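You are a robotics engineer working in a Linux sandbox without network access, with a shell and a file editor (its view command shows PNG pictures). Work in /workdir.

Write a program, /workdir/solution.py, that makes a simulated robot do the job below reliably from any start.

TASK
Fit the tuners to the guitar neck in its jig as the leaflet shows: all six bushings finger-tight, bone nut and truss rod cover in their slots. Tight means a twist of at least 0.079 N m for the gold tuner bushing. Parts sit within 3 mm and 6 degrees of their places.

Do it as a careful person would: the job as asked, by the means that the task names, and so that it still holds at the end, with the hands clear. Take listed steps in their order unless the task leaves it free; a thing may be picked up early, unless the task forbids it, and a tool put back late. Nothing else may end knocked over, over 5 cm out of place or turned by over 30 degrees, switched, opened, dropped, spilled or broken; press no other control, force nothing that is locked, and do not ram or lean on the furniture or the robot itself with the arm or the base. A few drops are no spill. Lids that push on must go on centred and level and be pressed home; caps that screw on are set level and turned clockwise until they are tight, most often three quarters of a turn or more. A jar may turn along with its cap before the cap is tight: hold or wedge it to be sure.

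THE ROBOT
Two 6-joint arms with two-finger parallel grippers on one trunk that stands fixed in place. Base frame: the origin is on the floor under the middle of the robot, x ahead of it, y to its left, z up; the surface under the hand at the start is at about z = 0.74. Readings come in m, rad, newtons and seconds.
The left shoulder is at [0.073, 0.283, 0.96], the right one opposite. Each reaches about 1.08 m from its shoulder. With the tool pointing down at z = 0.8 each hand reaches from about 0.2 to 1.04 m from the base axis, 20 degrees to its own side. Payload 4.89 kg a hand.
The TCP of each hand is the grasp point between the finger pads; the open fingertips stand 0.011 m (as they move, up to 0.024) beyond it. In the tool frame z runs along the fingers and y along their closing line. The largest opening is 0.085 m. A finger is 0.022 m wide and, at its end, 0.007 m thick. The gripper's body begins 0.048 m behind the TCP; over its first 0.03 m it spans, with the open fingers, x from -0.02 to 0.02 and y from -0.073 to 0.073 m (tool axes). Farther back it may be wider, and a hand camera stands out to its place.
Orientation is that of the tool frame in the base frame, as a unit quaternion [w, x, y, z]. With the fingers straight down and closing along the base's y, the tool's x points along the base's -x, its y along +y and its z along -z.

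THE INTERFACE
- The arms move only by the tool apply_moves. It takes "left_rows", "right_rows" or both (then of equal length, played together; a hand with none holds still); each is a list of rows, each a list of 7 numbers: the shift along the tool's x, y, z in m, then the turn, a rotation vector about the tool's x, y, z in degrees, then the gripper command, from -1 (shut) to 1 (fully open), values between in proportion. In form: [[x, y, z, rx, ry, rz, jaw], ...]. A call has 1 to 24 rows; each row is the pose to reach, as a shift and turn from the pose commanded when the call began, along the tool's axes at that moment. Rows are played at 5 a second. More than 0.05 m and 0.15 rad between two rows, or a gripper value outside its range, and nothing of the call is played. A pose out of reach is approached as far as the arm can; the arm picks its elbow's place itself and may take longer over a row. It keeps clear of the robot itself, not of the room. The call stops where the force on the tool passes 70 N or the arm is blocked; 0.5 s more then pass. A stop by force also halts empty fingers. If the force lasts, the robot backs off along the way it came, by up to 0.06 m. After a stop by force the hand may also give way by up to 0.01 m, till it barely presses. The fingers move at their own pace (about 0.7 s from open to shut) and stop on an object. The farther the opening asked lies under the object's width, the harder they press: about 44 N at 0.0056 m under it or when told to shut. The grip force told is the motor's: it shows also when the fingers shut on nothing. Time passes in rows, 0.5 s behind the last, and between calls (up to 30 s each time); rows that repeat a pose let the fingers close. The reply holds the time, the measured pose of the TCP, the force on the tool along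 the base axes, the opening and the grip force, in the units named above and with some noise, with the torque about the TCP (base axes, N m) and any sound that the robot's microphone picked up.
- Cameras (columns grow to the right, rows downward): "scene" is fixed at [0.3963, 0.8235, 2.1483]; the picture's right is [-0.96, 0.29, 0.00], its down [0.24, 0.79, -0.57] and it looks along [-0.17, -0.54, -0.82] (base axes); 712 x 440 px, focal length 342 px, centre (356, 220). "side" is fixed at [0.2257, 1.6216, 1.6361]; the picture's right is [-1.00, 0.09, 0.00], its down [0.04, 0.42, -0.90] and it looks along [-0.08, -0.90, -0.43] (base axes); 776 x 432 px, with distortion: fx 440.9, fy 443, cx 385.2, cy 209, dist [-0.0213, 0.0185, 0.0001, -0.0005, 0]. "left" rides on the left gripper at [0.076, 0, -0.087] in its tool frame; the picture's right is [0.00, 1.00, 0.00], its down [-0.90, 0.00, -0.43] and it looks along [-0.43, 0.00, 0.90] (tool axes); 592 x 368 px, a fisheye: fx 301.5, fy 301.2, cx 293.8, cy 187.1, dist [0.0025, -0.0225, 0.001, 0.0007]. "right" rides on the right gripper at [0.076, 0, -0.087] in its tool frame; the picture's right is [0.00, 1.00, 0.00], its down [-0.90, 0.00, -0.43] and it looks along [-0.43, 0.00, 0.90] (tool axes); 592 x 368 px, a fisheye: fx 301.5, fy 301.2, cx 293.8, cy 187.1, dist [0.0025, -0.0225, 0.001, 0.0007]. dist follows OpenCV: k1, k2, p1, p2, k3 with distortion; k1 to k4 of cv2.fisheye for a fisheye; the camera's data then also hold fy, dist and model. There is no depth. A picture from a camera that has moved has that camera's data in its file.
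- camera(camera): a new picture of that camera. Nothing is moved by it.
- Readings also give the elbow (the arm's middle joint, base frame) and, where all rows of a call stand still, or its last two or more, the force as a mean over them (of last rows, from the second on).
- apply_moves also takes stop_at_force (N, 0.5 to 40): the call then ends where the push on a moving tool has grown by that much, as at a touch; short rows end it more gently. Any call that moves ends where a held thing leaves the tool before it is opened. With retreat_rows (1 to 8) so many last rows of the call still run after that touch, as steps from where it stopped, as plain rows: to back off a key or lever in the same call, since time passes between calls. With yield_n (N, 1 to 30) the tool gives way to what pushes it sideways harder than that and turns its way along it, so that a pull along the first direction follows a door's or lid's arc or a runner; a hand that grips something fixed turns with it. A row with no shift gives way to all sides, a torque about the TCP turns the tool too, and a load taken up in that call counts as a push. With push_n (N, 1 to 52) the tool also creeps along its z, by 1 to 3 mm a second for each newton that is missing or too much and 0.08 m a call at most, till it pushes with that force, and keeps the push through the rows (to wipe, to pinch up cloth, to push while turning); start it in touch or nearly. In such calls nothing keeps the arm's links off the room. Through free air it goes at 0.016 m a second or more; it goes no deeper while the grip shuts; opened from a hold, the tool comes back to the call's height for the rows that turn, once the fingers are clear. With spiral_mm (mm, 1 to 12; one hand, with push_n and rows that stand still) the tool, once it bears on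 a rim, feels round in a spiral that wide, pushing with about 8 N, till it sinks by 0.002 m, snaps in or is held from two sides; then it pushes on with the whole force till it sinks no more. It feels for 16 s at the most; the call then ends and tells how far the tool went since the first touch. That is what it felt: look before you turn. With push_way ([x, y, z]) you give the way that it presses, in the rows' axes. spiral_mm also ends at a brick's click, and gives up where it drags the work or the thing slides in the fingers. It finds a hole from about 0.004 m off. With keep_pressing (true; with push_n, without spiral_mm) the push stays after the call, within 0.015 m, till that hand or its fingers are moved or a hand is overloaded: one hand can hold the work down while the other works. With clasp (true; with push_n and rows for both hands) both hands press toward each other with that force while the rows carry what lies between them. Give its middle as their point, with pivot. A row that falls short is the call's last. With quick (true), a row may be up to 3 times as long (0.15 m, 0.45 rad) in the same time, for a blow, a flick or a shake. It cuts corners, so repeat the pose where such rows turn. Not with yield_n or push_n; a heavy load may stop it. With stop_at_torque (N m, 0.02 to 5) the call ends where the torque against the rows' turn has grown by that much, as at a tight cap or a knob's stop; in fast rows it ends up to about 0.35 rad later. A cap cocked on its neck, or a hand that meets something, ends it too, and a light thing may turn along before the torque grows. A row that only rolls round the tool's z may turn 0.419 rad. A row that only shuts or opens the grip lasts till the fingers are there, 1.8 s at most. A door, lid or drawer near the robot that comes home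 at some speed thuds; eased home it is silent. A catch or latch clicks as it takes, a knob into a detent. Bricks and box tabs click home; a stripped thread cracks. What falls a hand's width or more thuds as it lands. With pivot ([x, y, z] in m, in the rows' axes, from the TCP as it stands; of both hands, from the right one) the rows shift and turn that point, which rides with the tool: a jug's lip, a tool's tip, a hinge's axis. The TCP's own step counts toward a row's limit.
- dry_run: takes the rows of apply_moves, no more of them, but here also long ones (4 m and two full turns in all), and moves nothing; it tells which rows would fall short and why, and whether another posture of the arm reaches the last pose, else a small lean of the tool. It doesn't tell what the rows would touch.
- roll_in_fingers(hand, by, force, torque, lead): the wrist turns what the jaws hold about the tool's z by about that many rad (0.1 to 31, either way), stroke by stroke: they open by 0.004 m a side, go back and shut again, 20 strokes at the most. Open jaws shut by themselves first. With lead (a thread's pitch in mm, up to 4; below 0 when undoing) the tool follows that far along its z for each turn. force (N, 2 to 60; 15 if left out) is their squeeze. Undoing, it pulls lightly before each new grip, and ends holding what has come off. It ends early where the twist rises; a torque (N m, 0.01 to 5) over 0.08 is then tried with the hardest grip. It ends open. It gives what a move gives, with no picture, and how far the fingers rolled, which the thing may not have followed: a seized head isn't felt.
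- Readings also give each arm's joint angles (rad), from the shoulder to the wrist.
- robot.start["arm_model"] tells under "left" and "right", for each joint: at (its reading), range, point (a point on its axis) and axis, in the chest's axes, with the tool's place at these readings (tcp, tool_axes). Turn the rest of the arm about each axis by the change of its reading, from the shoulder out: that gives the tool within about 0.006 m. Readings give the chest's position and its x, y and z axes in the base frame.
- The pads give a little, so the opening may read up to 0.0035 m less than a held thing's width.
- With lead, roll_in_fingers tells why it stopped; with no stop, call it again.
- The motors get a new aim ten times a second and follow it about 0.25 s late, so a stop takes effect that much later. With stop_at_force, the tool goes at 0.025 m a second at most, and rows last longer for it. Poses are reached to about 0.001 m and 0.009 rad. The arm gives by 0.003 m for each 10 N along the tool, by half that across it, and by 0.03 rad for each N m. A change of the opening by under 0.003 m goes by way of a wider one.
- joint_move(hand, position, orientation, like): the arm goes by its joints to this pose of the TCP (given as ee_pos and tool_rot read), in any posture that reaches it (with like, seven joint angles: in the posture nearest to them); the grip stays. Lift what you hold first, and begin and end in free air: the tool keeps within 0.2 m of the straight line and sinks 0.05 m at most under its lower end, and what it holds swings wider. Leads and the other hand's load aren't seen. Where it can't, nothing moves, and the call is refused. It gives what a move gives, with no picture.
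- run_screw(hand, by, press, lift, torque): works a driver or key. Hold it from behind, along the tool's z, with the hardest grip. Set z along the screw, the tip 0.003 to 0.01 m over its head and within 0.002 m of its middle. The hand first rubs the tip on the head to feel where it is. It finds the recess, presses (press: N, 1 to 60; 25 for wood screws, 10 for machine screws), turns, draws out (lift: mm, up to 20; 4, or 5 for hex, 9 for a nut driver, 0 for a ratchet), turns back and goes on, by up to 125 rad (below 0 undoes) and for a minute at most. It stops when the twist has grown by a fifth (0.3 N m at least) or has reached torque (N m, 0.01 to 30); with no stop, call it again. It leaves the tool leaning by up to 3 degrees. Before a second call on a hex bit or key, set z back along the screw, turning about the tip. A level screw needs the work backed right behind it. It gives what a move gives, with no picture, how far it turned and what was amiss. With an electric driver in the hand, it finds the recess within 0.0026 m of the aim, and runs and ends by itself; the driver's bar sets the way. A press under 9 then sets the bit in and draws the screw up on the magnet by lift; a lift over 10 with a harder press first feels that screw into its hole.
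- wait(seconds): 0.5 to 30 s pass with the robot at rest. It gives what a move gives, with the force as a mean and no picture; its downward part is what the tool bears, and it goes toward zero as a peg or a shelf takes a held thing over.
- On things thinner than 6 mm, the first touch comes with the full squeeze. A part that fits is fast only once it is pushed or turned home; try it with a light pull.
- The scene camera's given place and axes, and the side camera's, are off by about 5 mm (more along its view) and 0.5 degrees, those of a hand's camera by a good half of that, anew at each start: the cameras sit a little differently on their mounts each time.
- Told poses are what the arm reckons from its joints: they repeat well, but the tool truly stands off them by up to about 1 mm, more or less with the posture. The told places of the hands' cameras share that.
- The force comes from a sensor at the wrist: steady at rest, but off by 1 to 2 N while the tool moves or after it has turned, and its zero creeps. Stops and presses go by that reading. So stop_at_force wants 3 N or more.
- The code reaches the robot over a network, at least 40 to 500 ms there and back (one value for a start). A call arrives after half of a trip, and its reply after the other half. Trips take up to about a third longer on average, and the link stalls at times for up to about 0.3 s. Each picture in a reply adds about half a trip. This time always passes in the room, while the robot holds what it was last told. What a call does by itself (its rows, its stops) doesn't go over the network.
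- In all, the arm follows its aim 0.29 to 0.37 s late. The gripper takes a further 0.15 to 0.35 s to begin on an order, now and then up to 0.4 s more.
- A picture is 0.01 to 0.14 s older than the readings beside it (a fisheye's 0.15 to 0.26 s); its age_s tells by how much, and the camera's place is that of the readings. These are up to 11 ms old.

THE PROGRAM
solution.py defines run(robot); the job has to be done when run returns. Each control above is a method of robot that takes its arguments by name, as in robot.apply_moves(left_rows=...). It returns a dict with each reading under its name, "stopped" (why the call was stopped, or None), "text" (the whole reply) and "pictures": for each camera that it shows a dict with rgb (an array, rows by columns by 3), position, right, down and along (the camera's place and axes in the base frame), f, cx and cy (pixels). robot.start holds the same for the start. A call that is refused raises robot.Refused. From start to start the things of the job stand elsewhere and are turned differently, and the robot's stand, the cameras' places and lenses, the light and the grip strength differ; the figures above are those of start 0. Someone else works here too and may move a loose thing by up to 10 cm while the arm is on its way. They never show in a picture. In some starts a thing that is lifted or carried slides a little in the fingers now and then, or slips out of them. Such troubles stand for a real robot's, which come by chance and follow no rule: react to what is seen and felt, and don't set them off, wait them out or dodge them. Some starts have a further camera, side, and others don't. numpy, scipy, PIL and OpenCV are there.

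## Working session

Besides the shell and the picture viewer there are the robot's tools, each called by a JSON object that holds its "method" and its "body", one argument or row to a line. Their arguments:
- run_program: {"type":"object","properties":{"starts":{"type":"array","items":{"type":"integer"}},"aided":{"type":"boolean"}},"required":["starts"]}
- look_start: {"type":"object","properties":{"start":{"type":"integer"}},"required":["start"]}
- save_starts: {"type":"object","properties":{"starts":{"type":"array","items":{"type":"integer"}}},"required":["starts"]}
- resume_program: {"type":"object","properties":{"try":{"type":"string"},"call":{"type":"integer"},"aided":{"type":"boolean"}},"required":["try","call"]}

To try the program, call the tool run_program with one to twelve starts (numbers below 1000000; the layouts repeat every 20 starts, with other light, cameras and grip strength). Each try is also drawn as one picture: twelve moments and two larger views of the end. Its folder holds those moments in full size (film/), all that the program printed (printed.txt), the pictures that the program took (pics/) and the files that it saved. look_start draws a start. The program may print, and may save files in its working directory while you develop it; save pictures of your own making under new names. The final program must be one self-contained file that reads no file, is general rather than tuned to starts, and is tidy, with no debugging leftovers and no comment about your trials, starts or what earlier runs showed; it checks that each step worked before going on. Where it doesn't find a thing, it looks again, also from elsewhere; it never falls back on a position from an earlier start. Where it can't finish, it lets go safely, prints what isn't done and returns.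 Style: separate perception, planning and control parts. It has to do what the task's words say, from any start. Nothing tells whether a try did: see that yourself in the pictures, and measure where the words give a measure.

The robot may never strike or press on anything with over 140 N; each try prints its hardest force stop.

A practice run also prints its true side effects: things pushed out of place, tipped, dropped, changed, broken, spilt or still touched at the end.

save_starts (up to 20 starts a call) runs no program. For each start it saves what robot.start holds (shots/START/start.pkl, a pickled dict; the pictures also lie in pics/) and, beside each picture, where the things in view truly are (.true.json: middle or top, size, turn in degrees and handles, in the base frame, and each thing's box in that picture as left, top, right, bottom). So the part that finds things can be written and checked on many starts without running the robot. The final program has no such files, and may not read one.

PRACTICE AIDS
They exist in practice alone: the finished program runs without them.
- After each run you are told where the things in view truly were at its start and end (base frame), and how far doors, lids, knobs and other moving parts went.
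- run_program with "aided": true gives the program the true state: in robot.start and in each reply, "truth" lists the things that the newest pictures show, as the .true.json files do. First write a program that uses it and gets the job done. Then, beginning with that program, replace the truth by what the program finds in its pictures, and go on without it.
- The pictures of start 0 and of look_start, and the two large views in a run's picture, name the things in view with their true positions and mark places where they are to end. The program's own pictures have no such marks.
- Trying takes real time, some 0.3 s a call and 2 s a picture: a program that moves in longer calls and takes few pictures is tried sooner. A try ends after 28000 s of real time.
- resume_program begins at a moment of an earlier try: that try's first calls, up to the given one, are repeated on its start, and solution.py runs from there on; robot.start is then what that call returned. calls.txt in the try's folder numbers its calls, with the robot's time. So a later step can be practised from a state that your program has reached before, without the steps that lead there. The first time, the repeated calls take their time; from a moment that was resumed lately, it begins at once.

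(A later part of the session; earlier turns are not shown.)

```bash
cd /workdir; for s in 31 30 26; do echo "== $s"; awk '/> fit nut/{p=1} p{print}' runs/022_start$s/trace.txt | grep 'middle\|! fit\|plan_hand\|> set_down' | sed 's/stopped in row/STOP/; s/the force on the tool.*//; s/< plan_handling.*Lead(nut \(P([^)]*)\).*= /\1 /; s/   */ /g; s/cpu.*//; s/slotted bone //' | cut -c1-200 | sed -n '4,16p'; done
```

```text
== 31
 1148.3 #572 middle [ 0.7088 -0.0544 0.8067] TRUTH ['nut [ 0.708 -0.056 0.805] yaw -90.0 tilt 0']
 1148.3 #572 P([ 0.7088 -0.0505 0.8075] yaw -90.0 tilt 101.5) [Grasp(left nut held [-12.756 -0. 18.5871] z[ 0.95 -0. 0.32] w43.0 o55.0 c11.19), P([0.6893 0.2122 0.7752] yaw -17.9 tilt 157.5)] 
 1161.3 #579 > set_down Grasp(left nut held [-12.756 -0. 18.5871] z[ 0.95 -0. 0.32] w43.0 o55.0 c11.19), P([0.6893 0.2122 0.7752] yaw -17.9 tilt 157.5)
 1179.8 #589 middle [ 0.6479 -0.1321 0.7572] TRUTH []
 1179.8 #589 P([ 0.6484 -0.132 0.7611] yaw -169.9 tilt 172.2) [Grasp(left nut held [ 9.3166 0.0124 20.6877] z[-0.61 0.01 0.79] w43.0 o55.0 c3.68), P([0.76 0.2726 0.7731] yaw -133.6 tilt 127.5)] 
 1198.9 #597 ! fit the fingers closed to 0.0 mm at a nut
 1206.8 #603 middle [0.6859 0.213 0.7553] TRUTH ['nut [0.686 0.213 0.754] yaw 162.0 tilt 0']
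 1206.8 #603 P([0.6862 0.2129 0.7513] yaw -17.9 tilt 5.1) [Grasp(left nut held [ 0.0034 0. 28.8907] z[-0. 0. -1.] w6.0 o18.0 c0.29), None] 
 1220.6 #610 ! fit the fingers closed to 0.0 mm at a nut
 1230.2 #616 middle [ 0.6789 -0.116 0.8083] TRUTH []
 1230.2 #616 P([ 0.6827 -0.1161 0.8096] yaw 179.9 tilt 109.6) [Grasp(left nut held [ 1.4857 0. 19.6905] z[-1. 0. 0.08] w43.0 o55.0 c9.85), P([0.752 0.2104 0.7738] yaw -46.9 tilt 178.7)] 
 1237.1 #619 ! fit the nut is not where it was
 1245.1 #625 middle [0.6807 0.2149 0.7539] TRUTH ['nut [0.68 0.215 0.753] yaw -18.0 tilt 90']
== 30
 979.1 #546 middle [0.4639 0.2314 0.7531] TRUTH []
 979.1 #546 P([0.46 0.2314 0.7524] yaw 6.5 tilt 79.1) [Grasp(left nut held [-10.5485 -0.4967 20.1589] z[ 0.98 0.1 -0.19] w43.8 o55.8 c0.70), P([0.652 0.1689 0.7729] yaw 23.6 tilt 120.0)] 
 988.7 #549 ! fit the nut is not where it was
 1005.4 #561 middle [0.4641 0.2316 0.7532] TRUTH []
 1005.4 #561 P([0.4602 0.2316 0.7524] yaw 6.9 tilt 78.4) [Grasp(left nut held [-10.5404 -0.4992 20.1994] z[ 0.97 0.1 -0.2 ] w43.8 o55.8 c0.63), P([0.652 0.169 0.7729] yaw 24.0 tilt 120.0)] 
 1014.2 #564 ! fit the nut is not where it was
 1025.8 #572 middle [ 0.5956 -0.2809 0.7572] TRUTH []
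 1025.8 #572 P([ 0.5956 -0.2809 0.7612] yaw -164.4 tilt 180.0) [Grasp(left nut held [-11.9077 0.0007 20.4058] z[0.5 0. 0.87] w43.0 o55.0 c4.10), P([0.6554 0.1651 0.7735] yaw 6.1 tilt 120.0)] 
 1048.7 #581 ! fit the fingers closed to 0.0 mm at a nut
 1111.5 #629 middle [0.4637 0.2315 0.7547] TRUTH []
 1111.5 #629 P([0.4598 0.2315 0.754 ] yaw 8.7 tilt 79.0) [Grasp(left nut held [-10.547 -0.4252 20.1102] z[ 0.98 0.11 -0.19] w44.0 o56.0 c0.43), P([0.652 0.169 0.7732] yaw 24.3 tilt 120.0)] 
 1120.5 #632 ! fit the nut is not where it was
 1140.8 #645 middle [ 0.5963 -0.2808 0.7562] TRUTH []
== 26
 923.7 #449 middle [ 0.6994 -0.0051 0.8063] TRUTH ['nut [ 0.7 -0.006 0.805] yaw -90.0 tilt 0']
 923.7 #449 P([ 0.6994 -0.0011 0.8069] yaw 89.9 tilt 98.3) [Grasp(right nut held [ 6.2237 -0. 23.1884] z[-0.72 -0. -0.7 ] w43.0 o55.0 c10.23), P([0.679 0.2658 0.7741] yaw -20.0 tilt 135.0)] 
 942.5 #456 > set_down Grasp(right nut held [ 6.2237 -0. 23.1884] z[-0.72 -0. -0.7 ] w43.0 o55.0 c10.23), P([0.679 0.2658 0.7741] yaw -20.0 tilt 135.0)
 943.6 #457 ! fit the right hand was stopped: STOP 3 (right hand): the held thing left the tool; the commanded pose is now the measured one
 1026.0 #520 middle [0.5146 0.3151 0.752 ] TRUTH []
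 1026.0 #520 P([0.5108 0.3151 0.7509] yaw -1.9 tilt 74.8) [Grasp(left nut held [-7.5105 0.7462 22.4759] z[ 0.94 -0.2 -0.26] w43.7 o55.7 c1.21), P([0.7037 0.2717 0.7725] yaw 36.6 tilt 120.0)] 
 1033.2 #522 ! fit the nut is not where it was
 1043.2 #529 middle [0.5143 0.3308 0.753 ] TRUTH []
 1043.2 #529 P([0.5181 0.3308 0.7542] yaw 175.7 tilt 106.3) [Grasp(left nut held [-3.5082 -0.2488 20.5329] z[0.95 0.1 0.28] w43.5 o55.5 c0.52), P([0.6961 0.2607 0.775 ] yaw -8.5 tilt 165.0)] 
 1060.2 #537 ! fit the fingers closed to 0.0 mm at a nut
 1077.0 #549 middle [0.5145 0.3359 0.7523] TRUTH []
 1077.0 #549 P([0.5107 0.336 0.7511] yaw 2.7 tilt 72.6) [Grasp(right nut held [-3.199 -1.1344 22.6485] z[ 0.9 0.31 -0.3 ] w43.3 o55.3 c2.95), P([0.7254 0.2936 0.7713] yaw -73.9 tilt 120.0)] 
 1089.0 #553 ! fit the nut is not where it was
```

```bash
cd /workdir && ls -la . src dev && wc -l src/*.py && cat dev/build.sh && cat src/a_geometry.py src/b_shapes.py src/c_view.py
```

```text
.:
total 132
drwxr-xr-x  9 agent agent  4096 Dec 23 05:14 .
drwxr-xr-x 22 root  root   4096 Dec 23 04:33 ..
drwxr-xr-x  2 agent agent  4096 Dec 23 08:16 dev
drwxr-xr-x  2 agent agent  4096 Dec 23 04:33 pics
drwxr-xr-x 53 agent agent  4096 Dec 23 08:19 runs
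drwxr-xr-x 22 agent agent  4096 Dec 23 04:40 shots
-rw-r--r--  1 agent agent 97056 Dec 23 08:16 solution.py
drwxr-xr-x  2 agent agent  4096 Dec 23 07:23 src
drwxr-xr-x  3 agent agent  4096 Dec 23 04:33 start0
drwxr-xr-x  2 agent agent  4096 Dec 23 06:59 tmp

dev:
total 100
drwxr-xr-x 2 agent agent 4096 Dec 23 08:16 .
drwxr-xr-x 9 agent agent 4096 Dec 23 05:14 ..
-rw-r--r-- 1 agent agent 3020 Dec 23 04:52 base.py
-rwxr-xr-x 1 agent agent  130 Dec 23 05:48 build.sh
-rw-r--r-- 1 agent agent 2338 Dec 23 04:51 cam.py
-rw-r--r-- 1 agent agent 3579 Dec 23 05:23 d1.py
-rw-r--r-- 1 agent agent 4305 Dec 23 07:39 data.py
-rw-r--r-- 1 agent agent  424 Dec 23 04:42 e1.py
-rw-r--r-- 1 agent agent 2433 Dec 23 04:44 e2.py
-rw-r--r-- 1 agent agent  825 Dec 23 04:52 e3.py
-rw-r--r-- 1 agent agent 2142 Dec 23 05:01 e4.py
-rw-r--r-- 1 agent agent 6942 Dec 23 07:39 rec.py
-rw-r--r-- 1 agent agent  820 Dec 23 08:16 report.py
-rw-r--r-- 1 agent agent  325 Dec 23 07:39 resume.py
-rw-r--r-- 1 agent agent 1588 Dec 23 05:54 state38.py
-rw-r--r-- 1 agent agent 2320 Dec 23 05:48 x1.py
-rw-r--r-- 1 agent agent 1164 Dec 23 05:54 x2.py
-rw-r--r-- 1 agent agent 1348 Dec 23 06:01 x3.py
-rw-r--r-- 1 agent agent  560 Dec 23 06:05 x4.py
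-rw-r--r-- 1 agent agent  542 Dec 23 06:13 x5.py
-rw-r--r-- 1 agent agent  816 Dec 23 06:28 x6.py
-rw-r--r-- 1 agent agent 2110 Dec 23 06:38 x7.py
-rw-r--r-- 1 agent agent 1203 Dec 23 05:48 x_common.py

src:
total 116
drwxr-xr-x 2 agent agent  4096 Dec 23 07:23 .
drwxr-xr-x 9 agent agent  4096 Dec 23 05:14 ..
-rw-r--r-- 1 agent agent  3148 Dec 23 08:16 a_geometry.py
-rw-r--r-- 1 agent agent 10087 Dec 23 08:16 b_shapes.py
-rw-r--r-- 1 agent agent  7117 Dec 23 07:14 c_view.py
-rw-r--r-- 1 agent agent  6064 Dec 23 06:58 d1_fit.py
-rw-r--r-- 1 agent agent  6576 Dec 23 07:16 d2_bench.py
-rw-r--r-- 1 agent agent  5877 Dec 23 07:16 d3_parts.py
-rw-r--r-- 1 agent agent  7014 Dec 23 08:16 d4_model.py
-rw-r--r-- 1 agent agent  3723 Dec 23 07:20 e_arm.py
-rw-r--r-- 1 agent agent 12687 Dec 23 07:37 f_plan.py
-rw-r--r-- 1 agent agent  5274 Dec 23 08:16 g_hand.py
-rw-r--r-- 1 agent agent 19847 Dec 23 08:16 h_job.py
-rw-r--r-- 1 agent agent  2692 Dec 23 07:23 i_run.py
  103 src/a_geometry.py
  184 src/b_shapes.py
  147 src/c_view.py
  116 src/d1_fit.py
  124 src/d2_bench.py
  116 src/d3_parts.py
  131 src/d4_model.py
   71 src/e_arm.py
  237 src/f_plan.py
  116 src/g_hand.py
  405 src/h_job.py
   66 src/i_run.py
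 1816 total
#!/bin/bash
cd /workdir; cat src/*.py dev/rec.py "$@" > solution.py; python -c "import ast;ast.parse(open('solution.py').read())"
"""Fits six tuners, the neck, six bushings, the bone nut and the truss rod cover, in the leaflet's order.

Parts of this file: geometry, the shapes of the things, perception, planning, control, and the job itself.
Lengths are in metres unless a name or a comment says otherwise.
"""
import functools
import heapq
import itertools

import cv2
import numpy as np
from scipy.optimize import least_squares
from scipy.spatial import ConvexHull
from scipy.spatial.transform import Rotation

# ======================================================================================================================
# Geometry
# ======================================================================================================================

MM = 0.001
X, Y, Z = np.eye(3)
DOWN = np.diag([-1.0, 1.0, -1.0])  # the tool with its fingers down and its camera toward the robot


def unit(v):
    v = np.asarray(v, float)
    return v / (np.linalg.norm(v, axis=-1, keepdims=True) + 1e-12)


def spin(vector):
    """The rotation matrix of a rotation vector."""
    return cv2.Rodrigues(np.asarray(vector, float))[0]


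def turn(axis, degrees):
    return spin(unit(axis) * np.radians(degrees))


def spin_of(matrix):
    return Rotation.from_matrix(matrix).as_rotvec()


def angle_between(a, b):
    return float(np.degrees(np.arctan2(np.linalg.norm(np.cross(a, b)), np.dot(a, b))))


def swing(a, b):
    """The smallest rotation that takes direction a to direction b."""
    axis = np.cross(a, b)
    return turn(axis if np.linalg.norm(axis) > 1e-9 else X, angle_between(a, b))


def mm(*values):
    return np.array(values, float) * MM


class Pose:
    """A place and an orientation. a @ b chains poses; a(points) takes points out of the frame a."""

    def __init__(self, p=(0, 0, 0), R=np.eye(3)):
        self.p, self.R = np.array(p, float), np.array(R, float)

    def __matmul__(self, other):
        return Pose(self(other.p), self.R @ other.R)

    def __call__(self, points):
        return np.asarray(points, float) @ self.R.T + self.p

    def local(self, points):
        return (np.asarray(points, float) - self.p) @ self.R

    def inverse(self):
        return Pose(-self.p @ self.R, self.R.T)

    def shifted(self, vector):
        return Pose(self.p + vector, self.R)

    def backed(self, distance):
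        return self.shifted(-distance * self.R[:, 2])

    def turned(self, matrix, about=None):
        about = self.p if about is None else about
        return Pose(about + matrix @ (self.p - about), matrix @ self.R)

    def halfway(self, other):
        return Pose((self.p + other.p) / 2, self.R @ spin(spin_of(self.R.T @ other.R) / 2))

    def gap(self, other):
        """How far another pose is, in metres and in degrees."""
        return np.linalg.norm(other.p - self.p), np.degrees(np.linalg.norm(spin_of(self.R.T @ other.R)))

    @property
    def yaw(self):
        level = swing(self.R[:, 2], Z) @ self.R
        return float(np.degrees(np.arctan2(level[1, 0], level[0, 0])))

    @property
    def tilt(self):
        return angle_between(self.R[:, 2], Z)


def upright(p, yaw=0.0):
    return Pose(p, turn(Z, yaw))


# ======================================================================================================================
# The shapes of the things (their measures in mm)
# ======================================================================================================================

TABLE = 0.74
WIDEST = 0.085


def oval(width, length=None, centre=(0, 0), count=24, fullness=2.0):
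    angles = np.arange(count) * 2 * np.pi / count
    ring = np.column_stack([np.cos(angles), np.sin(angles)])
    ring /= np.linalg.norm(ring, ord=fullness, axis=1, keepdims=True)
    return ring * (width / 2, (length or width) / 2) + centre


def oblong(width, length, radius=0.0, centre=(0, 0)):
    corners = []
    for quarter, signs in enumerate([(1, 1), (-1, 1), (-1, -1), (1, -1)]):
        for angle in np.radians(90 * quarter + np.linspace(0, 90, 5 if radius else 1)):
            corners.append(np.multiply(signs, [width / 2 - radius, length / 2 - radius])
                           + radius * np.array([np.cos(angle), np.sin(angle)]))
    return np.array(corners) + centre


def at_height(outline, height):
    return np.column_stack([outline, np.full(len(outline), height)])


def prism(outline, low, high):
    return np.vstack([at_height(outline, low), at_height(outline, high)])


def box(xs, ys, zs):
    return np.array(list(itertools.product(xs, ys, zs)), float)


class Solid:
    """A convex body, given by its corners."""

    def __init__(self, corners):
        self.hull = ConvexHull(np.asarray(corners) * MM)
        self.corners = self.hull.points[self.hull.vertices]
        self.planes = np.unique(self.hull.equations.round(7), axis=0)

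    def crossed(self, points, rays):
        """Which of the rays from these points pass through the body."""
        height = points @ self.planes[:, :3].T + self.planes[:, 3] + 0.1 * MM
        slope = rays @ self.planes[:, :3].T
        reach = -height / np.where(np.abs(slope) < 1e-9, 1e-9, slope)
        enter = np.where(slope < -1e-9, reach, 0).max(1)
        return np.where(slope > -1e-9, reach, np.inf).min(1) > enter

    def edges(self):
        """The ends of each edge and the normals of the two faces that meet in it."""
        hull = self.hull
        for face, neighbours in enumerate(hull.neighbors):
            for corner, other in enumerate(neighbours):
                first, second = hull.equations[[face, other], :3]
                if other > face and first @ second < 0.9999:
                    yield *hull.points[np.delete(hull.simplices[face], corner)], first, second

    def skin(self, spacing):
        """Points spread over the surface, with the corners among them."""
        points = [self.corners]
        for triangle in self.hull.points[self.hull.simplices]:
            count = int(np.linalg.norm(triangle - np.roll(triangle, 1, 0), axis=1).max() / spacing) + 1
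            a, b = np.nonzero(np.add.outer(np.arange(count + 1), np.arange(count + 1)) <= count)
            points.append(np.column_stack([a, b, count - a - b]) / count @ triangle)
        points = np.vstack(points)
        return np.vstack([self.corners, points[np.unique(np.round(points / spacing), axis=0, return_index=True)[1]]])


class Shape:
    """Convex bodies and lines drawn on them, with points spread along the edges that a camera may see."""

    def __init__(self, name, bodies, lines=(), spacing=1.5):
        self.name, self.solids = name, [Solid(corners) for corners in bodies]
        self.corners = np.vstack([solid.corners for solid in self.solids])
        self.middle = (self.corners.min(0) + self.corners.max(0)) / 2
        self.radius = np.linalg.norm(self.corners - self.middle, axis=1).max()
        edges = [(*edge, index) for index, solid in enumerate(self.solids) for edge in solid.edges()]
        for line, facing in lines:
            edges += [(a * MM, b * MM, facing, facing, -1) for a, b in zip(line, np.roll(line, -1, 0))]
        rows = []
        for a, b, first, second, index in edges:
            count = max(1, round(np.linalg.norm(b - a) / (spacing * MM)))
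            rows += [(a + (b - a) * (k + 0.5) / count, (b - a) / count, first, second, index) for k in range(count)]
        self.points, self.steps, self.first, self.second, self.owner = (np.array(column) for column in zip(*rows))
        self.sharp = (np.sum(self.first * self.second, 1) < 0.72) | (self.owner < 0)
        skins = [solid.skin(max(self.radius / 16, 2 * MM)) for solid in self.solids]
        self.skin, self.skin_owner = np.vstack(skins), np.repeat(range(len(skins)), [len(skin) for skin in skins])

    def bodies(self, pose):
        return [pose(solid.corners) for solid in self.solids]

    def visible(self, eye):
        """The indices of the edge points seen from a place in the shape's frame, and which of them are outline."""
        rays = eye - self.points
        first, second = np.sum(self.first * rays, 1) > 0, np.sum(self.second * rays, 1) > 0
        chosen = np.flatnonzero((first != second) | (first & self.sharp))
        for index, solid in enumerate(self.solids):
            hidden = solid.crossed(self.points[chosen], unit(rays[chosen])) & (self.owner[chosen] != index)
            chosen = chosen[~hidden]
        return chosen, (first != second)[chosen]


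# A tuner stands on its body, with its post up along z and its button toward -y.
TUNER = Shape("tuner", [
    np.vstack([prism(oblong(20, 22, 3.5), 0, 2), at_height(oblong(19.3, 21.3, 3.3), 12)]),
    prism(oval(9), 12, 19),
    np.vstack([prism(oval(6), 19, 38.5), at_height(oval(4), 40)]),
    prism(oval(4, count=12, centre=(0, 8)), 10.5, 22) @ np.array([[1, 0, 0], [0, 0, 1], [0, -1, 0]]),
    np.vstack([prism(oval(20.6, 16.2, (0, -29.5), fullness=2.25), 7, 9),
               prism(oval(18.4, 14, (0, -29.5), fullness=2.25), 5, 11)])])

# A bushing stands on its sleeve, with its hexagon up and two of the flats across y.
BUSHING = Shape("bushing", [prism(oval(9), 0, 3), prism(oval(15), 3, 4.2), prism(oval(13.6, count=6), 4.2, 11)],
                [(at_height(oval(7), 11), Z), (at_height(oval(7), 0), -Z)], spacing=1.0)

# The nut is long along y, with the slots for the strings across its top.
NUT = Shape("nut", [prism(oblong(6, 43), 0, 8)], [(at_height(oblong(6, 1.4, centre=(0, y)), 8), Z)
                                                  for y in np.arange(-17.5, 18, 7)])

# The cover stands on its tab and is long along x.
COVER = Shape("cover", [prism(oblong(17, 7), 0, 6),
                        np.vstack([prism(oval(38, 24, count=36, fullness=2.2), 6, 8.5),
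                                   prism(oval(35, 21, count=36, fullness=2.2), 6, 10)])])

# The jig's frame lies amid the pockets on top of the blue block, the neck's amid the holes on top of the headstock.
# In both, x runs away from the heel. The board under the neck has the frame that the neck has on it.
HOLES = np.array([(along, across, 0) for along in (-38, 0, 38) for across in (-21, 21)]) * MM
BLOCK = Shape("block", [prism(oblong(124, 76), -21, 0)],
              [(at_height(oblong(21.3, 23.3, 3, hole[:2] / MM), 0), Z) for hole in HOLES], spacing=2.5)
JIG = Shape("jig", [box((-591, 79), (-62, 62), (-33, -21)), prism(oblong(124, 76), -21, 0),
                    box((-591, -485), (-50, 50), (-21, 23))], spacing=50)
NECK = Shape("neck", [np.vstack([box((-60, 71), (-37.5, 37.5), (-14, 0)), box((-90,), (-22, 22), (-14, 0))]),
                      box((-104, -89), (-22, 22), (-14, 7.5)),
                      np.vstack([box((-104,), (-22, 22), (-14, 10.5)), box((-571,), (-29, 29), (-14, 10.5))])], spacing=50)
BOARD = Shape("board", [box((-591, 79), (-45, 45), (-38, -26)), box((-40, 0), (-36, 36), (-26, -14)),
                        box((-571, -440), (-36, 36), (-26, -14))], spacing=50)

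# The tray's frame is the middle of its red top. It bears six pegs, two rails and the nut's stand.
TRAY_TOP = Shape("tray", [prism(oblong(320, 146), -10, 0)], [(at_height(oblong(312, 138), 0), Z)], spacing=4)
NUT_STAND, WORK_PLACE = mm(-136, 36, 4), mm(60, -80, 0)
TRAY = Shape("tray", [prism(oblong(320, 146), -10, 0), prism(oblong(8, 26, centre=NUT_STAND[:2] / MM), 0, 4),
                      *(prism(oblong(5, 28, centre=(x, -37)), 0, 7) for x in (-143.5, -128.5)),
                      *(prism(oval(5, centre=(x, y), count=8), 0, 8) for x in (-92, -46) for y in (-46, 0, 46))], spacing=50)


def fingertip(opening):
    """How far the fingertips stand beyond the TCP."""
    return (24.4 - 13.8 * ((opening / MM - 8) / 77) ** 2) * MM


def hand_bodies(opening):
    """The hand as convex bodies in the tool's frame, in mm: its fingers, its palm, and what lies behind them."""
    inner, tip = opening / MM / 2, fingertip(opening) / MM
    fingers, palm = [], [box((-20, 20), (-45, 45), (-80, -52))]
    for side in ((1, -1, 1), (1, 1, 1)):
        fingers += [box((-11, 11), (inner, inner + 7), (tip - 38, tip)) * side,
                    box((-11, 11), (inner + 7, inner + 14), (tip - 46, tip - 6)) * side]
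        palm.append(np.vstack([box((-18, 18), (inner + 6, inner + 33), (tip - 44,)),
                               box((-20, 20), (12, 64 + inner / 4), (-52, -75))]) * side)
    return fingers, palm, [prism(oval(80, count=12), -200, -95), box((-56, -20), (-15, 15), (-120, -83)),
                           box((20, 98), (-18, 18), (-115, -83))]


@functools.cache
def hand_skin(millimetres):
    """Points on the hand's surface at an opening."""
    return np.vstack([Solid(body).skin(spacing) for bodies, spacing in zip(hand_bodies(millimetres * MM), mm(3, 7, 9))
                      for body in bodies])


# Where the parts go, in the jig's frame. A bushing's seat is where it comes to rest on its post before it is turned.
HEADSTOCK = Pose(mm(0, 0, 22))
SEATS = {TUNER: [upright(hole - mm(0, 0, 4), 180 * (hole[1] > 0)) for hole in HOLES],
         BUSHING: [HEADSTOCK.shifted(hole + mm(0, 0, 3)) for hole in HOLES],
         NUT: [HEADSTOCK @ upright(mm(-100, 0, 4), 180)],
         COVER: [HEADSTOCK @ Pose(mm(-69, 0, -6))]}
THREAD, PITCH = 6 * MM, 1 * MM
TORQUE = 0.16  # N m, twice what counts as tight


# ======================================================================================================================
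# Perception
# ======================================================================================================================

class Camera:
    """Where a hand's camera sits on its tool."""

    def __init__(self, picture, tool):
        axes = Rotation.from_matrix(np.column_stack([picture[key] for key in ("right", "down", "along")]))
        self.mount = tool.inverse() @ Pose(picture["position"], axes.as_matrix())


class View:
    """One picture of a hand's camera, with the pose of the tool when it was taken."""

    def __init__(self, picture, tool, opening, camera):
        self.rgb, self.tool, self.opening, self.camera = picture["rgb"], tool, opening, camera
        self.focal = np.array([picture["f"], picture["fy"]])
        self.centre = np.array([picture["cx"], picture["cy"]])
        self.dist = np.array(picture["dist"])

    @property
    def pose(self):
        return self.tool @ self.camera.mount

    def bend(self, angle):
        k, square = self.dist, angle * angle
        return 1 + square * (k[0] + square * (k[1] + square * (k[2] + square * k[3])))

    def project(self, points):
        q = self.pose.local(points)
        radius = np.hypot(q[..., 0], q[..., 1]) + 1e-12
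        angle = np.minimum(np.arctan2(radius, q[..., 2]), 1.5)
        return q[..., :2] * (angle * self.bend(angle) / radius)[..., None] * self.focal + self.centre

    def rays(self, pixels):
        flat = (np.asarray(pixels, float) - self.centre) / self.focal
        radius = np.linalg.norm(flat, axis=-1) + 1e-12
        angle = radius
        for _ in range(6):
            angle = radius / self.bend(angle)
        side = flat * (np.sin(angle) / radius)[..., None]
        return np.concatenate([side, np.cos(angle)[..., None]], -1) @ self.pose.R.T

    def hit(self, pixels, height):
        """Where the rays of pixels meet a level plane."""
        rays, eye = self.rays(pixels), self.pose.p
        return eye + rays * ((height - eye[2]) / np.minimum(rays[..., 2], -1e-3))[..., None]

    def paint(self, bodies):
        """The pixels that convex bodies cover."""
        mask = np.zeros(self.rgb.shape[:2], np.uint8)
        for corners in bodies:
            cv2.fillConvexPoly(mask, cv2.convexHull(np.round(self.project(corners) * 8).astype(np.int32)), 1, shift=3)
        return mask

    def free(self):
        """1 for the pixels that show the room, 0 for the hand's own fingers and the picture's border."""
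        mask = self.paint(self.tool(body * MM) for bodies in hand_bodies(self.opening)[:2] for body in bodies)
        rows, columns = np.indices(mask.shape)
        mask[np.hypot(columns - self.centre[0], rows - self.centre[1]) > 1.0 * self.focal[0]] = 1
        mask[:2], mask[-2:] = 1, 1
        return 1 - mask

    def slopes(self):
        """The picture's relative change along its columns and its rows, for each of three mixes of colours."""
        smooth = cv2.GaussianBlur(self.rgb.astype(np.float32), (0, 0), 0.8)
        level = cv2.GaussianBlur(smooth, (0, 0), 3.0) + 14
        mixes = np.array([[0.33, 0.34, 0.33], [1.1, -1.1, 0], [0.4, 0.4, -0.8]], np.float32).T
        return [(cv2.Sobel(smooth, -1, *way, scale=1 / 8) / level) @ mixes for way in ((1, 0), (0, 1))]

    def gold(self):
        """From 0 to 1: how much each pixel looks like brass, in shade or in glare."""
        (red, blue), green = tints(self.rgb), self.rgb[..., 1].copy()
        yellow = (np.clip((-blue - 0.5) / 0.35, 0, 1) * (red < 0.75)).astype(np.float32)
        glint = cv2.morphologyEx(yellow, cv2.MORPH_CLOSE, disc(4)) * (green > 1.15 * cv2.medianBlur(green, 61))
        return np.max([yellow, glint, np.clip((green - 215.0) / 25, 0, 1)], axis=0).astype(np.float32)

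    def contrast(self, pixels, normals):
        """How sharply the picture changes at pixels across the given normals, less its change along the edge."""
        columns, rows = (sample(slope, pixels) for slope in self.slopes)
        across = np.linalg.norm(columns * normals[..., :1] + rows * normals[..., 1:], axis=-1)
        along = np.linalg.norm(columns * normals[..., 1:] - rows * normals[..., :1], axis=-1)
        return np.maximum(across - along, 0)


def disc(radius):
    return (np.hypot(*np.ogrid[-radius:radius + 1, -radius:radius + 1]) <= radius + 0.3).astype(np.uint8)


def sample(image, pixels, method=cv2.INTER_LINEAR):
    """An image's values at pixels that lie between its own."""
    grid = np.asarray(pixels, np.float32)
    values = cv2.remap(image, grid if grid.ndim == 3 else grid.reshape(-1, 1, 2), None, method)
    return values.reshape(*grid.shape[:-1], *image.shape[2:])


class Flat:
    """A view redrawn as a map of a plane: its columns run along the frame's x and its rows along its y."""

    def __init__(self, view, frame, size, pitch):
        self.frame, self.pitch = frame, pitch
        self.half = np.round(np.array(size) / pitch / 2).astype(int)
        rows, columns = np.indices(2 * self.half[::-1] + 1)
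        self.points = self.point(np.dstack([columns, rows]))
        self.pixels = view.project(self.points)
        self.free = sample(view.free, self.pixels, cv2.INTER_NEAREST) > 0
        self.rgb = sample(view.rgb, self.pixels, cv2.INTER_CUBIC).astype(np.float32)

    def point(self, cells):
        flat = (np.asarray(cells) - self.half) * self.pitch
        return self.frame(np.concatenate([flat, np.zeros_like(flat[..., :1])], -1))

    def cell(self, points):
        return self.frame.local(points)[..., :2] / self.pitch + self.half


def tints(rgb):
    """How red and how blue colours are beside their green, as logarithms."""
    red, green, blue = np.moveaxis(np.log(np.maximum(rgb, 0) + 4.0), -1, 0)
    return red - green, blue - green


class Relief:
    """The heights of convex bodies over the bench, on a grid round a place."""

    def __init__(self, bodies, centre, half=0.3, pitch=MM):
        self.corner, self.pitch, self.margins = np.asarray(centre)[:2] - half, pitch, {}
        self.grid = np.full((int(2 * half / pitch),) * 2, TABLE, np.float32)
        for corners in sorted(bodies, key=lambda corners: corners[:, 2].max()):
            outline = cv2.convexHull(np.round((corners[:, :2] - self.corner) / pitch * 8).astype(np.int32))
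            cv2.fillConvexPoly(self.grid, outline, float(corners[:, 2].max()), shift=3)

    def gap(self, points, margin=0):
        """How far points stand above the bodies at the least, with these widened (or narrowed) by so many cells."""
        if margin not in self.margins:
            self.margins[margin] = (cv2.dilate if margin > 0 else cv2.erode)(self.grid, disc(abs(margin)))
        columns, rows = np.clip((points[:, :2] - self.corner) / self.pitch + 0.5, 0, len(self.grid) - 1).astype(int).T
        return float((points[:, 2] - self.margins[margin][rows, columns]).min())

    def height(self, place):
        return place[2] - self.gap(np.array([place]))
```

```bash
cd /workdir && cat src/d1_fit.py src/d2_bench.py
```

```text
# ---- Fitting a shape to the edges in pictures

def trace(view, shape, pose):
    """The edge points of a shape that a view shows: their places, pixels, normals, and lengths in pixels."""
    chosen, outline = shape.visible(pose.local(view.pose.p))
    points, steps = pose(shape.points[chosen]), shape.steps[chosen] @ pose.R.T
    pixels, ahead = view.project(np.stack([points, points + steps]))
    lengths = np.linalg.norm(ahead - pixels, axis=1) * np.where(outline, 1.0, 0.7)
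    normals = unit((ahead - pixels) @ [[0, 1], [-1, 0]])
    shown = sample(view.free, pixels, cv2.INTER_NEAREST) > 0
    return points[shown], pixels[shown], normals[shown], lengths[shown]


def belief(contrast):
    """From 0 to 1: how sure an edge of that contrast is."""
    return contrast ** 2 / (contrast ** 2 + 0.03 ** 2)


def agreement(view, shape, pose):
    """The mean belief in a shape's edges in a view, and their whole length in pixels."""
    _, pixels, normals, lengths = trace(view, shape, pose)
    if len(pixels) < 8:
        return 0.0, 0.0
    offsets = np.linspace(-2, 2, 17)
    contrast = view.contrast(pixels + offsets[:, None, None] * normals, normals[None])
    beliefs = belief(contrast.max(0)) * np.exp(-(offsets[contrast.argmax(0)] / 0.9) ** 2 / 2)
    return float(np.average(beliefs, weights=lengths)), float(lengths.sum())


def evidence(views, shape, pose):
    """Grows with each edge of the shape that the views show, and falls with each that they do not."""
    score = sum((mean - 0.3) * length for mean, length in (agreement(view, shape, pose) for view in views))
    if shape is BUSHING:
        score += sum(np.sum(2 * brass(view, pose) - 1) for view in views) / 4
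    return score


def brass(view, pose):
    """How golden the pixels are that a bushing at this pose would cover, its bore left out."""
    eye = pose.local(view.pose.p)
    mask = view.paint(BUSHING.bodies(pose)) & view.free
    if not 0 < eye[2] < 11 * MM:
        mask &= 1 - view.paint([pose(at_height(oval(7), 11 * (eye[2] > 0)) * MM)])
    return view.gold[mask > 0]


def refine(views, shape, pose, reaches=(3, 2, 1.5, 1.5), give=(5, 5, 5, 15, 15, 15), axes=np.eye(3), about=None):
    """Draws a pose onto the edges near it. give: its leeway along and about the given axes, in mm and degrees."""
    scale = np.concatenate([np.array(give[:3]) * MM, np.radians(give[3:])])
    about = shape.middle if about is None else about
    moved = np.zeros(6)
    for reach in reaches:
        offsets = np.linspace(-reach, reach, 13)
        slopes, misses, weights = [], [], []
        for view in views:
            points, pixels, normals, lengths = trace(view, shape, pose)
            if len(points) < 8:
                continue
            contrast = view.contrast(pixels + offsets[:, None, None] * normals, normals[None])
            pull = (contrast * np.exp(-(offsets / reach) ** 2 / 2)[:, None]) ** 4 + 1e-16
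            nudged = view.project(points + 0.1 * MM * axes.T[:, None])
            shifts = np.sum((nudged - pixels) * normals, -1).T / (0.1 * MM)
            slopes.append(np.hstack([shifts, np.cross((points - pose(about)) @ axes, shifts)]) * scale)
            misses.append(offsets @ pull / pull.sum(0))
            weights.append(lengths * belief(contrast.max(0)) / 3)
        if not slopes:
            break
        slopes, misses, weights = np.vstack(slopes), np.concatenate(misses), np.concatenate(weights)
        step, trust = np.zeros(6), weights
        for _ in range(3):
            step = np.linalg.solve(slopes.T * trust @ slopes + np.eye(6), slopes.T * trust @ misses - moved)
            trust = weights / (1 + ((misses - slopes @ step) / (0.4 * reach)) ** 2)
        moved += step
        pose = pose.turned(spin(axes @ (step * scale)[3:]), pose(about)).shifted(axes @ (step * scale)[:3])
    return pose


def search(view, shape, turns, place, radius, keep=6):
    """Slides the shape, in each of the given turns, over the picture round a place; returns its best poses."""
    centre, eye = view.project(place), view.pose.p
    scale = view.focal[0] / np.linalg.norm(place - eye)
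    stride = 2 if shape.radius * scale > 25 else 1
    span = int(radius * scale / stride) + 1
    half = span * stride + int(shape.radius * scale * 1.5) + 4
    patch = np.dstack(np.indices((2 * half + 1,) * 2)[::-1]) - half + centre
    angles = np.arange(8) * np.pi / 8
    maps = np.array([cv2.GaussianBlur(belief(view.contrast(patch, np.array([np.cos(a), np.sin(a)], np.float32))),
                                      (0, 0), 0.7 * stride) for a in angles])
    maps = np.where(sample(view.free, patch, cv2.INTER_NEAREST), maps - 0.2, 0).astype(np.float32)
    windows = np.lib.stride_tricks.sliding_window_view(maps, (2 * span * stride + 1,) * 2, axis=(1, 2))
    found = []
    for matrix in turns:
        pose = Pose(place - matrix @ shape.middle, matrix)
        _, pixels, normals, lengths = trace(view, shape, pose)
        if len(pixels) < 8:
            continue
        picks = np.searchsorted(np.cumsum(lengths), (np.arange(70) + 0.5) / 70 * lengths.sum())
        columns, rows = np.clip(np.round(pixels[picks] - centre).astype(int) + half - span * stride,
                                0, windows.shape[1] - 1).T
        bins = np.round(np.arctan2(normals[picks, 1], normals[picks, 0]) / np.pi * 8).astype(int) % 8
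        scores = windows[bins, rows, columns, ::stride, ::stride].mean(0) * lengths.sum()
        row, column = np.unravel_index(scores.argmax(), scores.shape)
        spot = view.hit(centre + (np.array([column, row]) - span) * stride, place[2])
        found.append((scores.max(), pose.shifted(spot - place)))
    best = []
    for _, pose in sorted(found, key=lambda entry: -entry[0]):
        if len(best) < keep and not any(alike(shape, pose, other, 3 * MM, 17) for other in best):
            best.append(pose)
    return best


def alike(shape, first, second, distance, degrees):
    return (np.linalg.norm(first(shape.middle) - second(shape.middle)) < distance
            and first.gap(second)[1] < degrees)


# ---- The large things on the bench

def largest_patch(views, frame, size, test):
    """The places on a plane of the largest patch whose colours pass a test in most of the views that show it."""
    flats = [Flat(view, frame, size, 2 * MM) for view in views]
    votes = sum(flat.free * np.where(test(flat.rgb, view), 1.0, -0.9) for view, flat in zip(views, flats))
    mask = cv2.morphologyEx((votes > 0).astype(np.uint8), cv2.MORPH_OPEN, np.ones((5, 5), np.uint8))
    count, labels, stats, _ = cv2.connectedComponentsWithStats(mask)
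    if count < 2:
        return np.zeros((0, 3))
    return flats[0].point(np.argwhere(labels == 1 + stats[1:, cv2.CC_STAT_AREA].argmax())[:, ::-1])


def rectangle(points):
    """The pose of the smallest level rectangle round points, with its x along the longer sides, and its measures."""
    centre, sides, yaw = cv2.minAreaRect((points[:, :2] / MM).astype(np.float32))
    return upright([*mm(*centre), points[0, 2]], yaw + 90 * (sides[0] < sides[1])), mm(max(sides), min(sides))


def find_slab(views, height, test, measures):
    """The pose of a level rectangle of a colour and of about the given measures, or None."""
    points = largest_patch(views, Pose([0.7, 0, height]), (0.9, 1.2), test)
    if len(points) < 50:
        return None
    pose, found = rectangle(points)
    return pose if np.abs(found - measures).max() < 25 * MM else None


def facing(pose, direction):
    """A pose or the same turned half round, whichever has its x nearer to a direction."""
    return pose if pose.R[:, 0] @ direction > 0 else pose @ upright((0, 0, 0), 180)


def fit_slab(views, shape, pose, reaches=(8, 6, 4, 2, 1.5, 1.5), rise=3.0):
    """Draws a level shape onto its edges. Returns its pose, or None if the views do not bear it out."""
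    pose = refine(views, shape, pose, reaches, (5, 5, rise, 0.01, 0.01, 3), about=np.zeros(3))
    means, lengths = np.array([agreement(view, shape, pose) for view in views]).T
    return pose if means @ lengths > 0.35 * lengths.sum() > 0 else None


def find_leaflet(views, around):
    """The leaflet, a card that leans back from its foot, as a stair of boxes."""
    paper = largest_patch(views, Pose([*around[:2], TABLE]), (0.9, 1.0),
                          lambda rgb, view: rgb[..., 2] > 1.55 * np.percentile(view.rgb[..., 2], 75))
    if len(paper) < 2000:
        return []
    outline = paper[ConvexHull(paper[:, :2]).vertices]
    sides = np.roll(outline, -1, 0) - outline
    foot = np.argmax(-sides[:, 1] * (np.abs(sides[:, 0]) < 0.7 * np.abs(sides[:, 1])))
    frame = upright(outline[foot], np.degrees(np.arctan2(sides[foot, 0], -sides[foot, 1])))
    depth, along, _ = frame.local(paper).T / MM
    ends = along[depth < 40].min() - 10, along[depth < 40].max() + 10
    return [frame(box((height / 1.6 - 15, 220), ends, (0, height)) * MM) for height in range(20, 300, 20)]


def ring_map(flat):
    """High where the map shows the bright ring of a tuner hole."""
    half = int(8.5 * MM / flat.pitch)
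    radius = np.hypot(*np.mgrid[-half:half + 1, -half:half + 1]) * flat.pitch / MM
    bands = [np.exp(-0.5 * ((radius - middle) / 0.45) ** 2) for middle in (5.7, 7.1, 4.2)]
    kernel = sum(share * band / band.sum() for share, band in zip((1, -0.75, -0.25), bands))
    return cv2.filter2D(np.log(flat.rgb[..., :2].sum(2) + 20), -1, kernel.astype(np.float32)) * flat.free


def find_headstock(views, around, size, turns):
    """Searches the views for the six rings, in a level area round a pose. Returns the headstock's pose or None."""
    flats = [Flat(view, around, size, 0.7 * MM) for view in views]
    rings = sum(cv2.dilate(np.clip(ring_map(flat), 0, 0.25), np.ones((4, 4), np.uint8)) for flat in flats)
    rings = (rings / np.maximum(sum(flat.free * 1.0 for flat in flats), 1)).astype(np.float32)
    best = (0.0, None)
    for degrees in turns:
        shifts = np.round(HOLES @ turn(Z, degrees).T / flats[0].pitch).astype(int)
        score = np.sort([np.roll(rings, (-y, -x), (0, 1)) for x, y, _ in shifts], axis=0)[:4].mean(0)
        if score.max() > best[0]:
            cell = np.unravel_index(score.argmax(), score.shape)[::-1]
            best = (score.max(), Pose(flats[0].point(cell), around.R @ turn(Z, degrees)))
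    return best[1] if best[0] > 0.03 else None


def ring_pixels(view, neck, reach):
    """For each hole's ring that a view shows within reach of its expected place: its number and its pixel."""
    flat = Flat(view, neck, (0.096 + 2 * reach, 0.062 + 2 * reach), 0.25 * MM)
    rings, span, found = ring_map(flat), int(reach / flat.pitch), []
    for number, (column, row) in enumerate(np.round(flat.cell(neck(HOLES))).astype(int)):
        window = rings[row - span:row + span + 1, column - span:column + span + 1]
        down, right = np.unravel_index(window.argmax(), window.shape)
        row, column = row - span + down, column - span + right
        if window.max() > 0.1 and max(abs(down - span), abs(right - span)) < span:
            near = rings[row - 1:row + 2, column - 1:column + 2]
            fine = [(line[2] - line[0]) / (2 * (2 * line[1] - line[0] - line[2]) + 1e-9) for line in (near[1], near[:, 1])]
            found.append((number, view.project(flat.point(np.add([column, row], fine)))))
    return found


def fit_headstock(views, neck, give=(9, 9, 9, 0, 0, 9), camera=None):
    """The neck's pose from its six rings; with a camera, that camera's place on its tool as well.

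    give is the leeway along and about the neck's axes, in mm and degrees. Returns None if the rings do not agree.
    """
    scale = np.concatenate([mm(*give[:3]), np.radians(give[3:]), mm(3, 3, 8), np.radians([0.5, 0.5, 0.5])])
    mount, values = camera.mount if camera else None, np.zeros(12 if camera else 6)

    def apply(values):
        change = values * scale[:len(values)]
        if camera:
            camera.mount = mount @ Pose(change[6:9], spin(change[9:]))
        return neck @ Pose(change[:3], spin(change[3:6]))

    def misses(values):
        holes = apply(values)(HOLES)
        return np.concatenate([view.project(holes[number]) - pixel for view, number, pixel in seen] + [0.3 * values])

    for reach in mm(9, 4, 2):
        seen = [(view, *ring) for view in views for ring in ring_pixels(view, apply(values), reach)]
        if len(seen) < (15 if camera else 4):
            break
        values = least_squares(misses, values, loss="soft_l1", f_scale=0.4).x
    else:
        if np.median(np.abs(misses(values)[:2 * len(seen)])) < 0.5:
            return apply(values)
    apply(0 * values)
    return None
```

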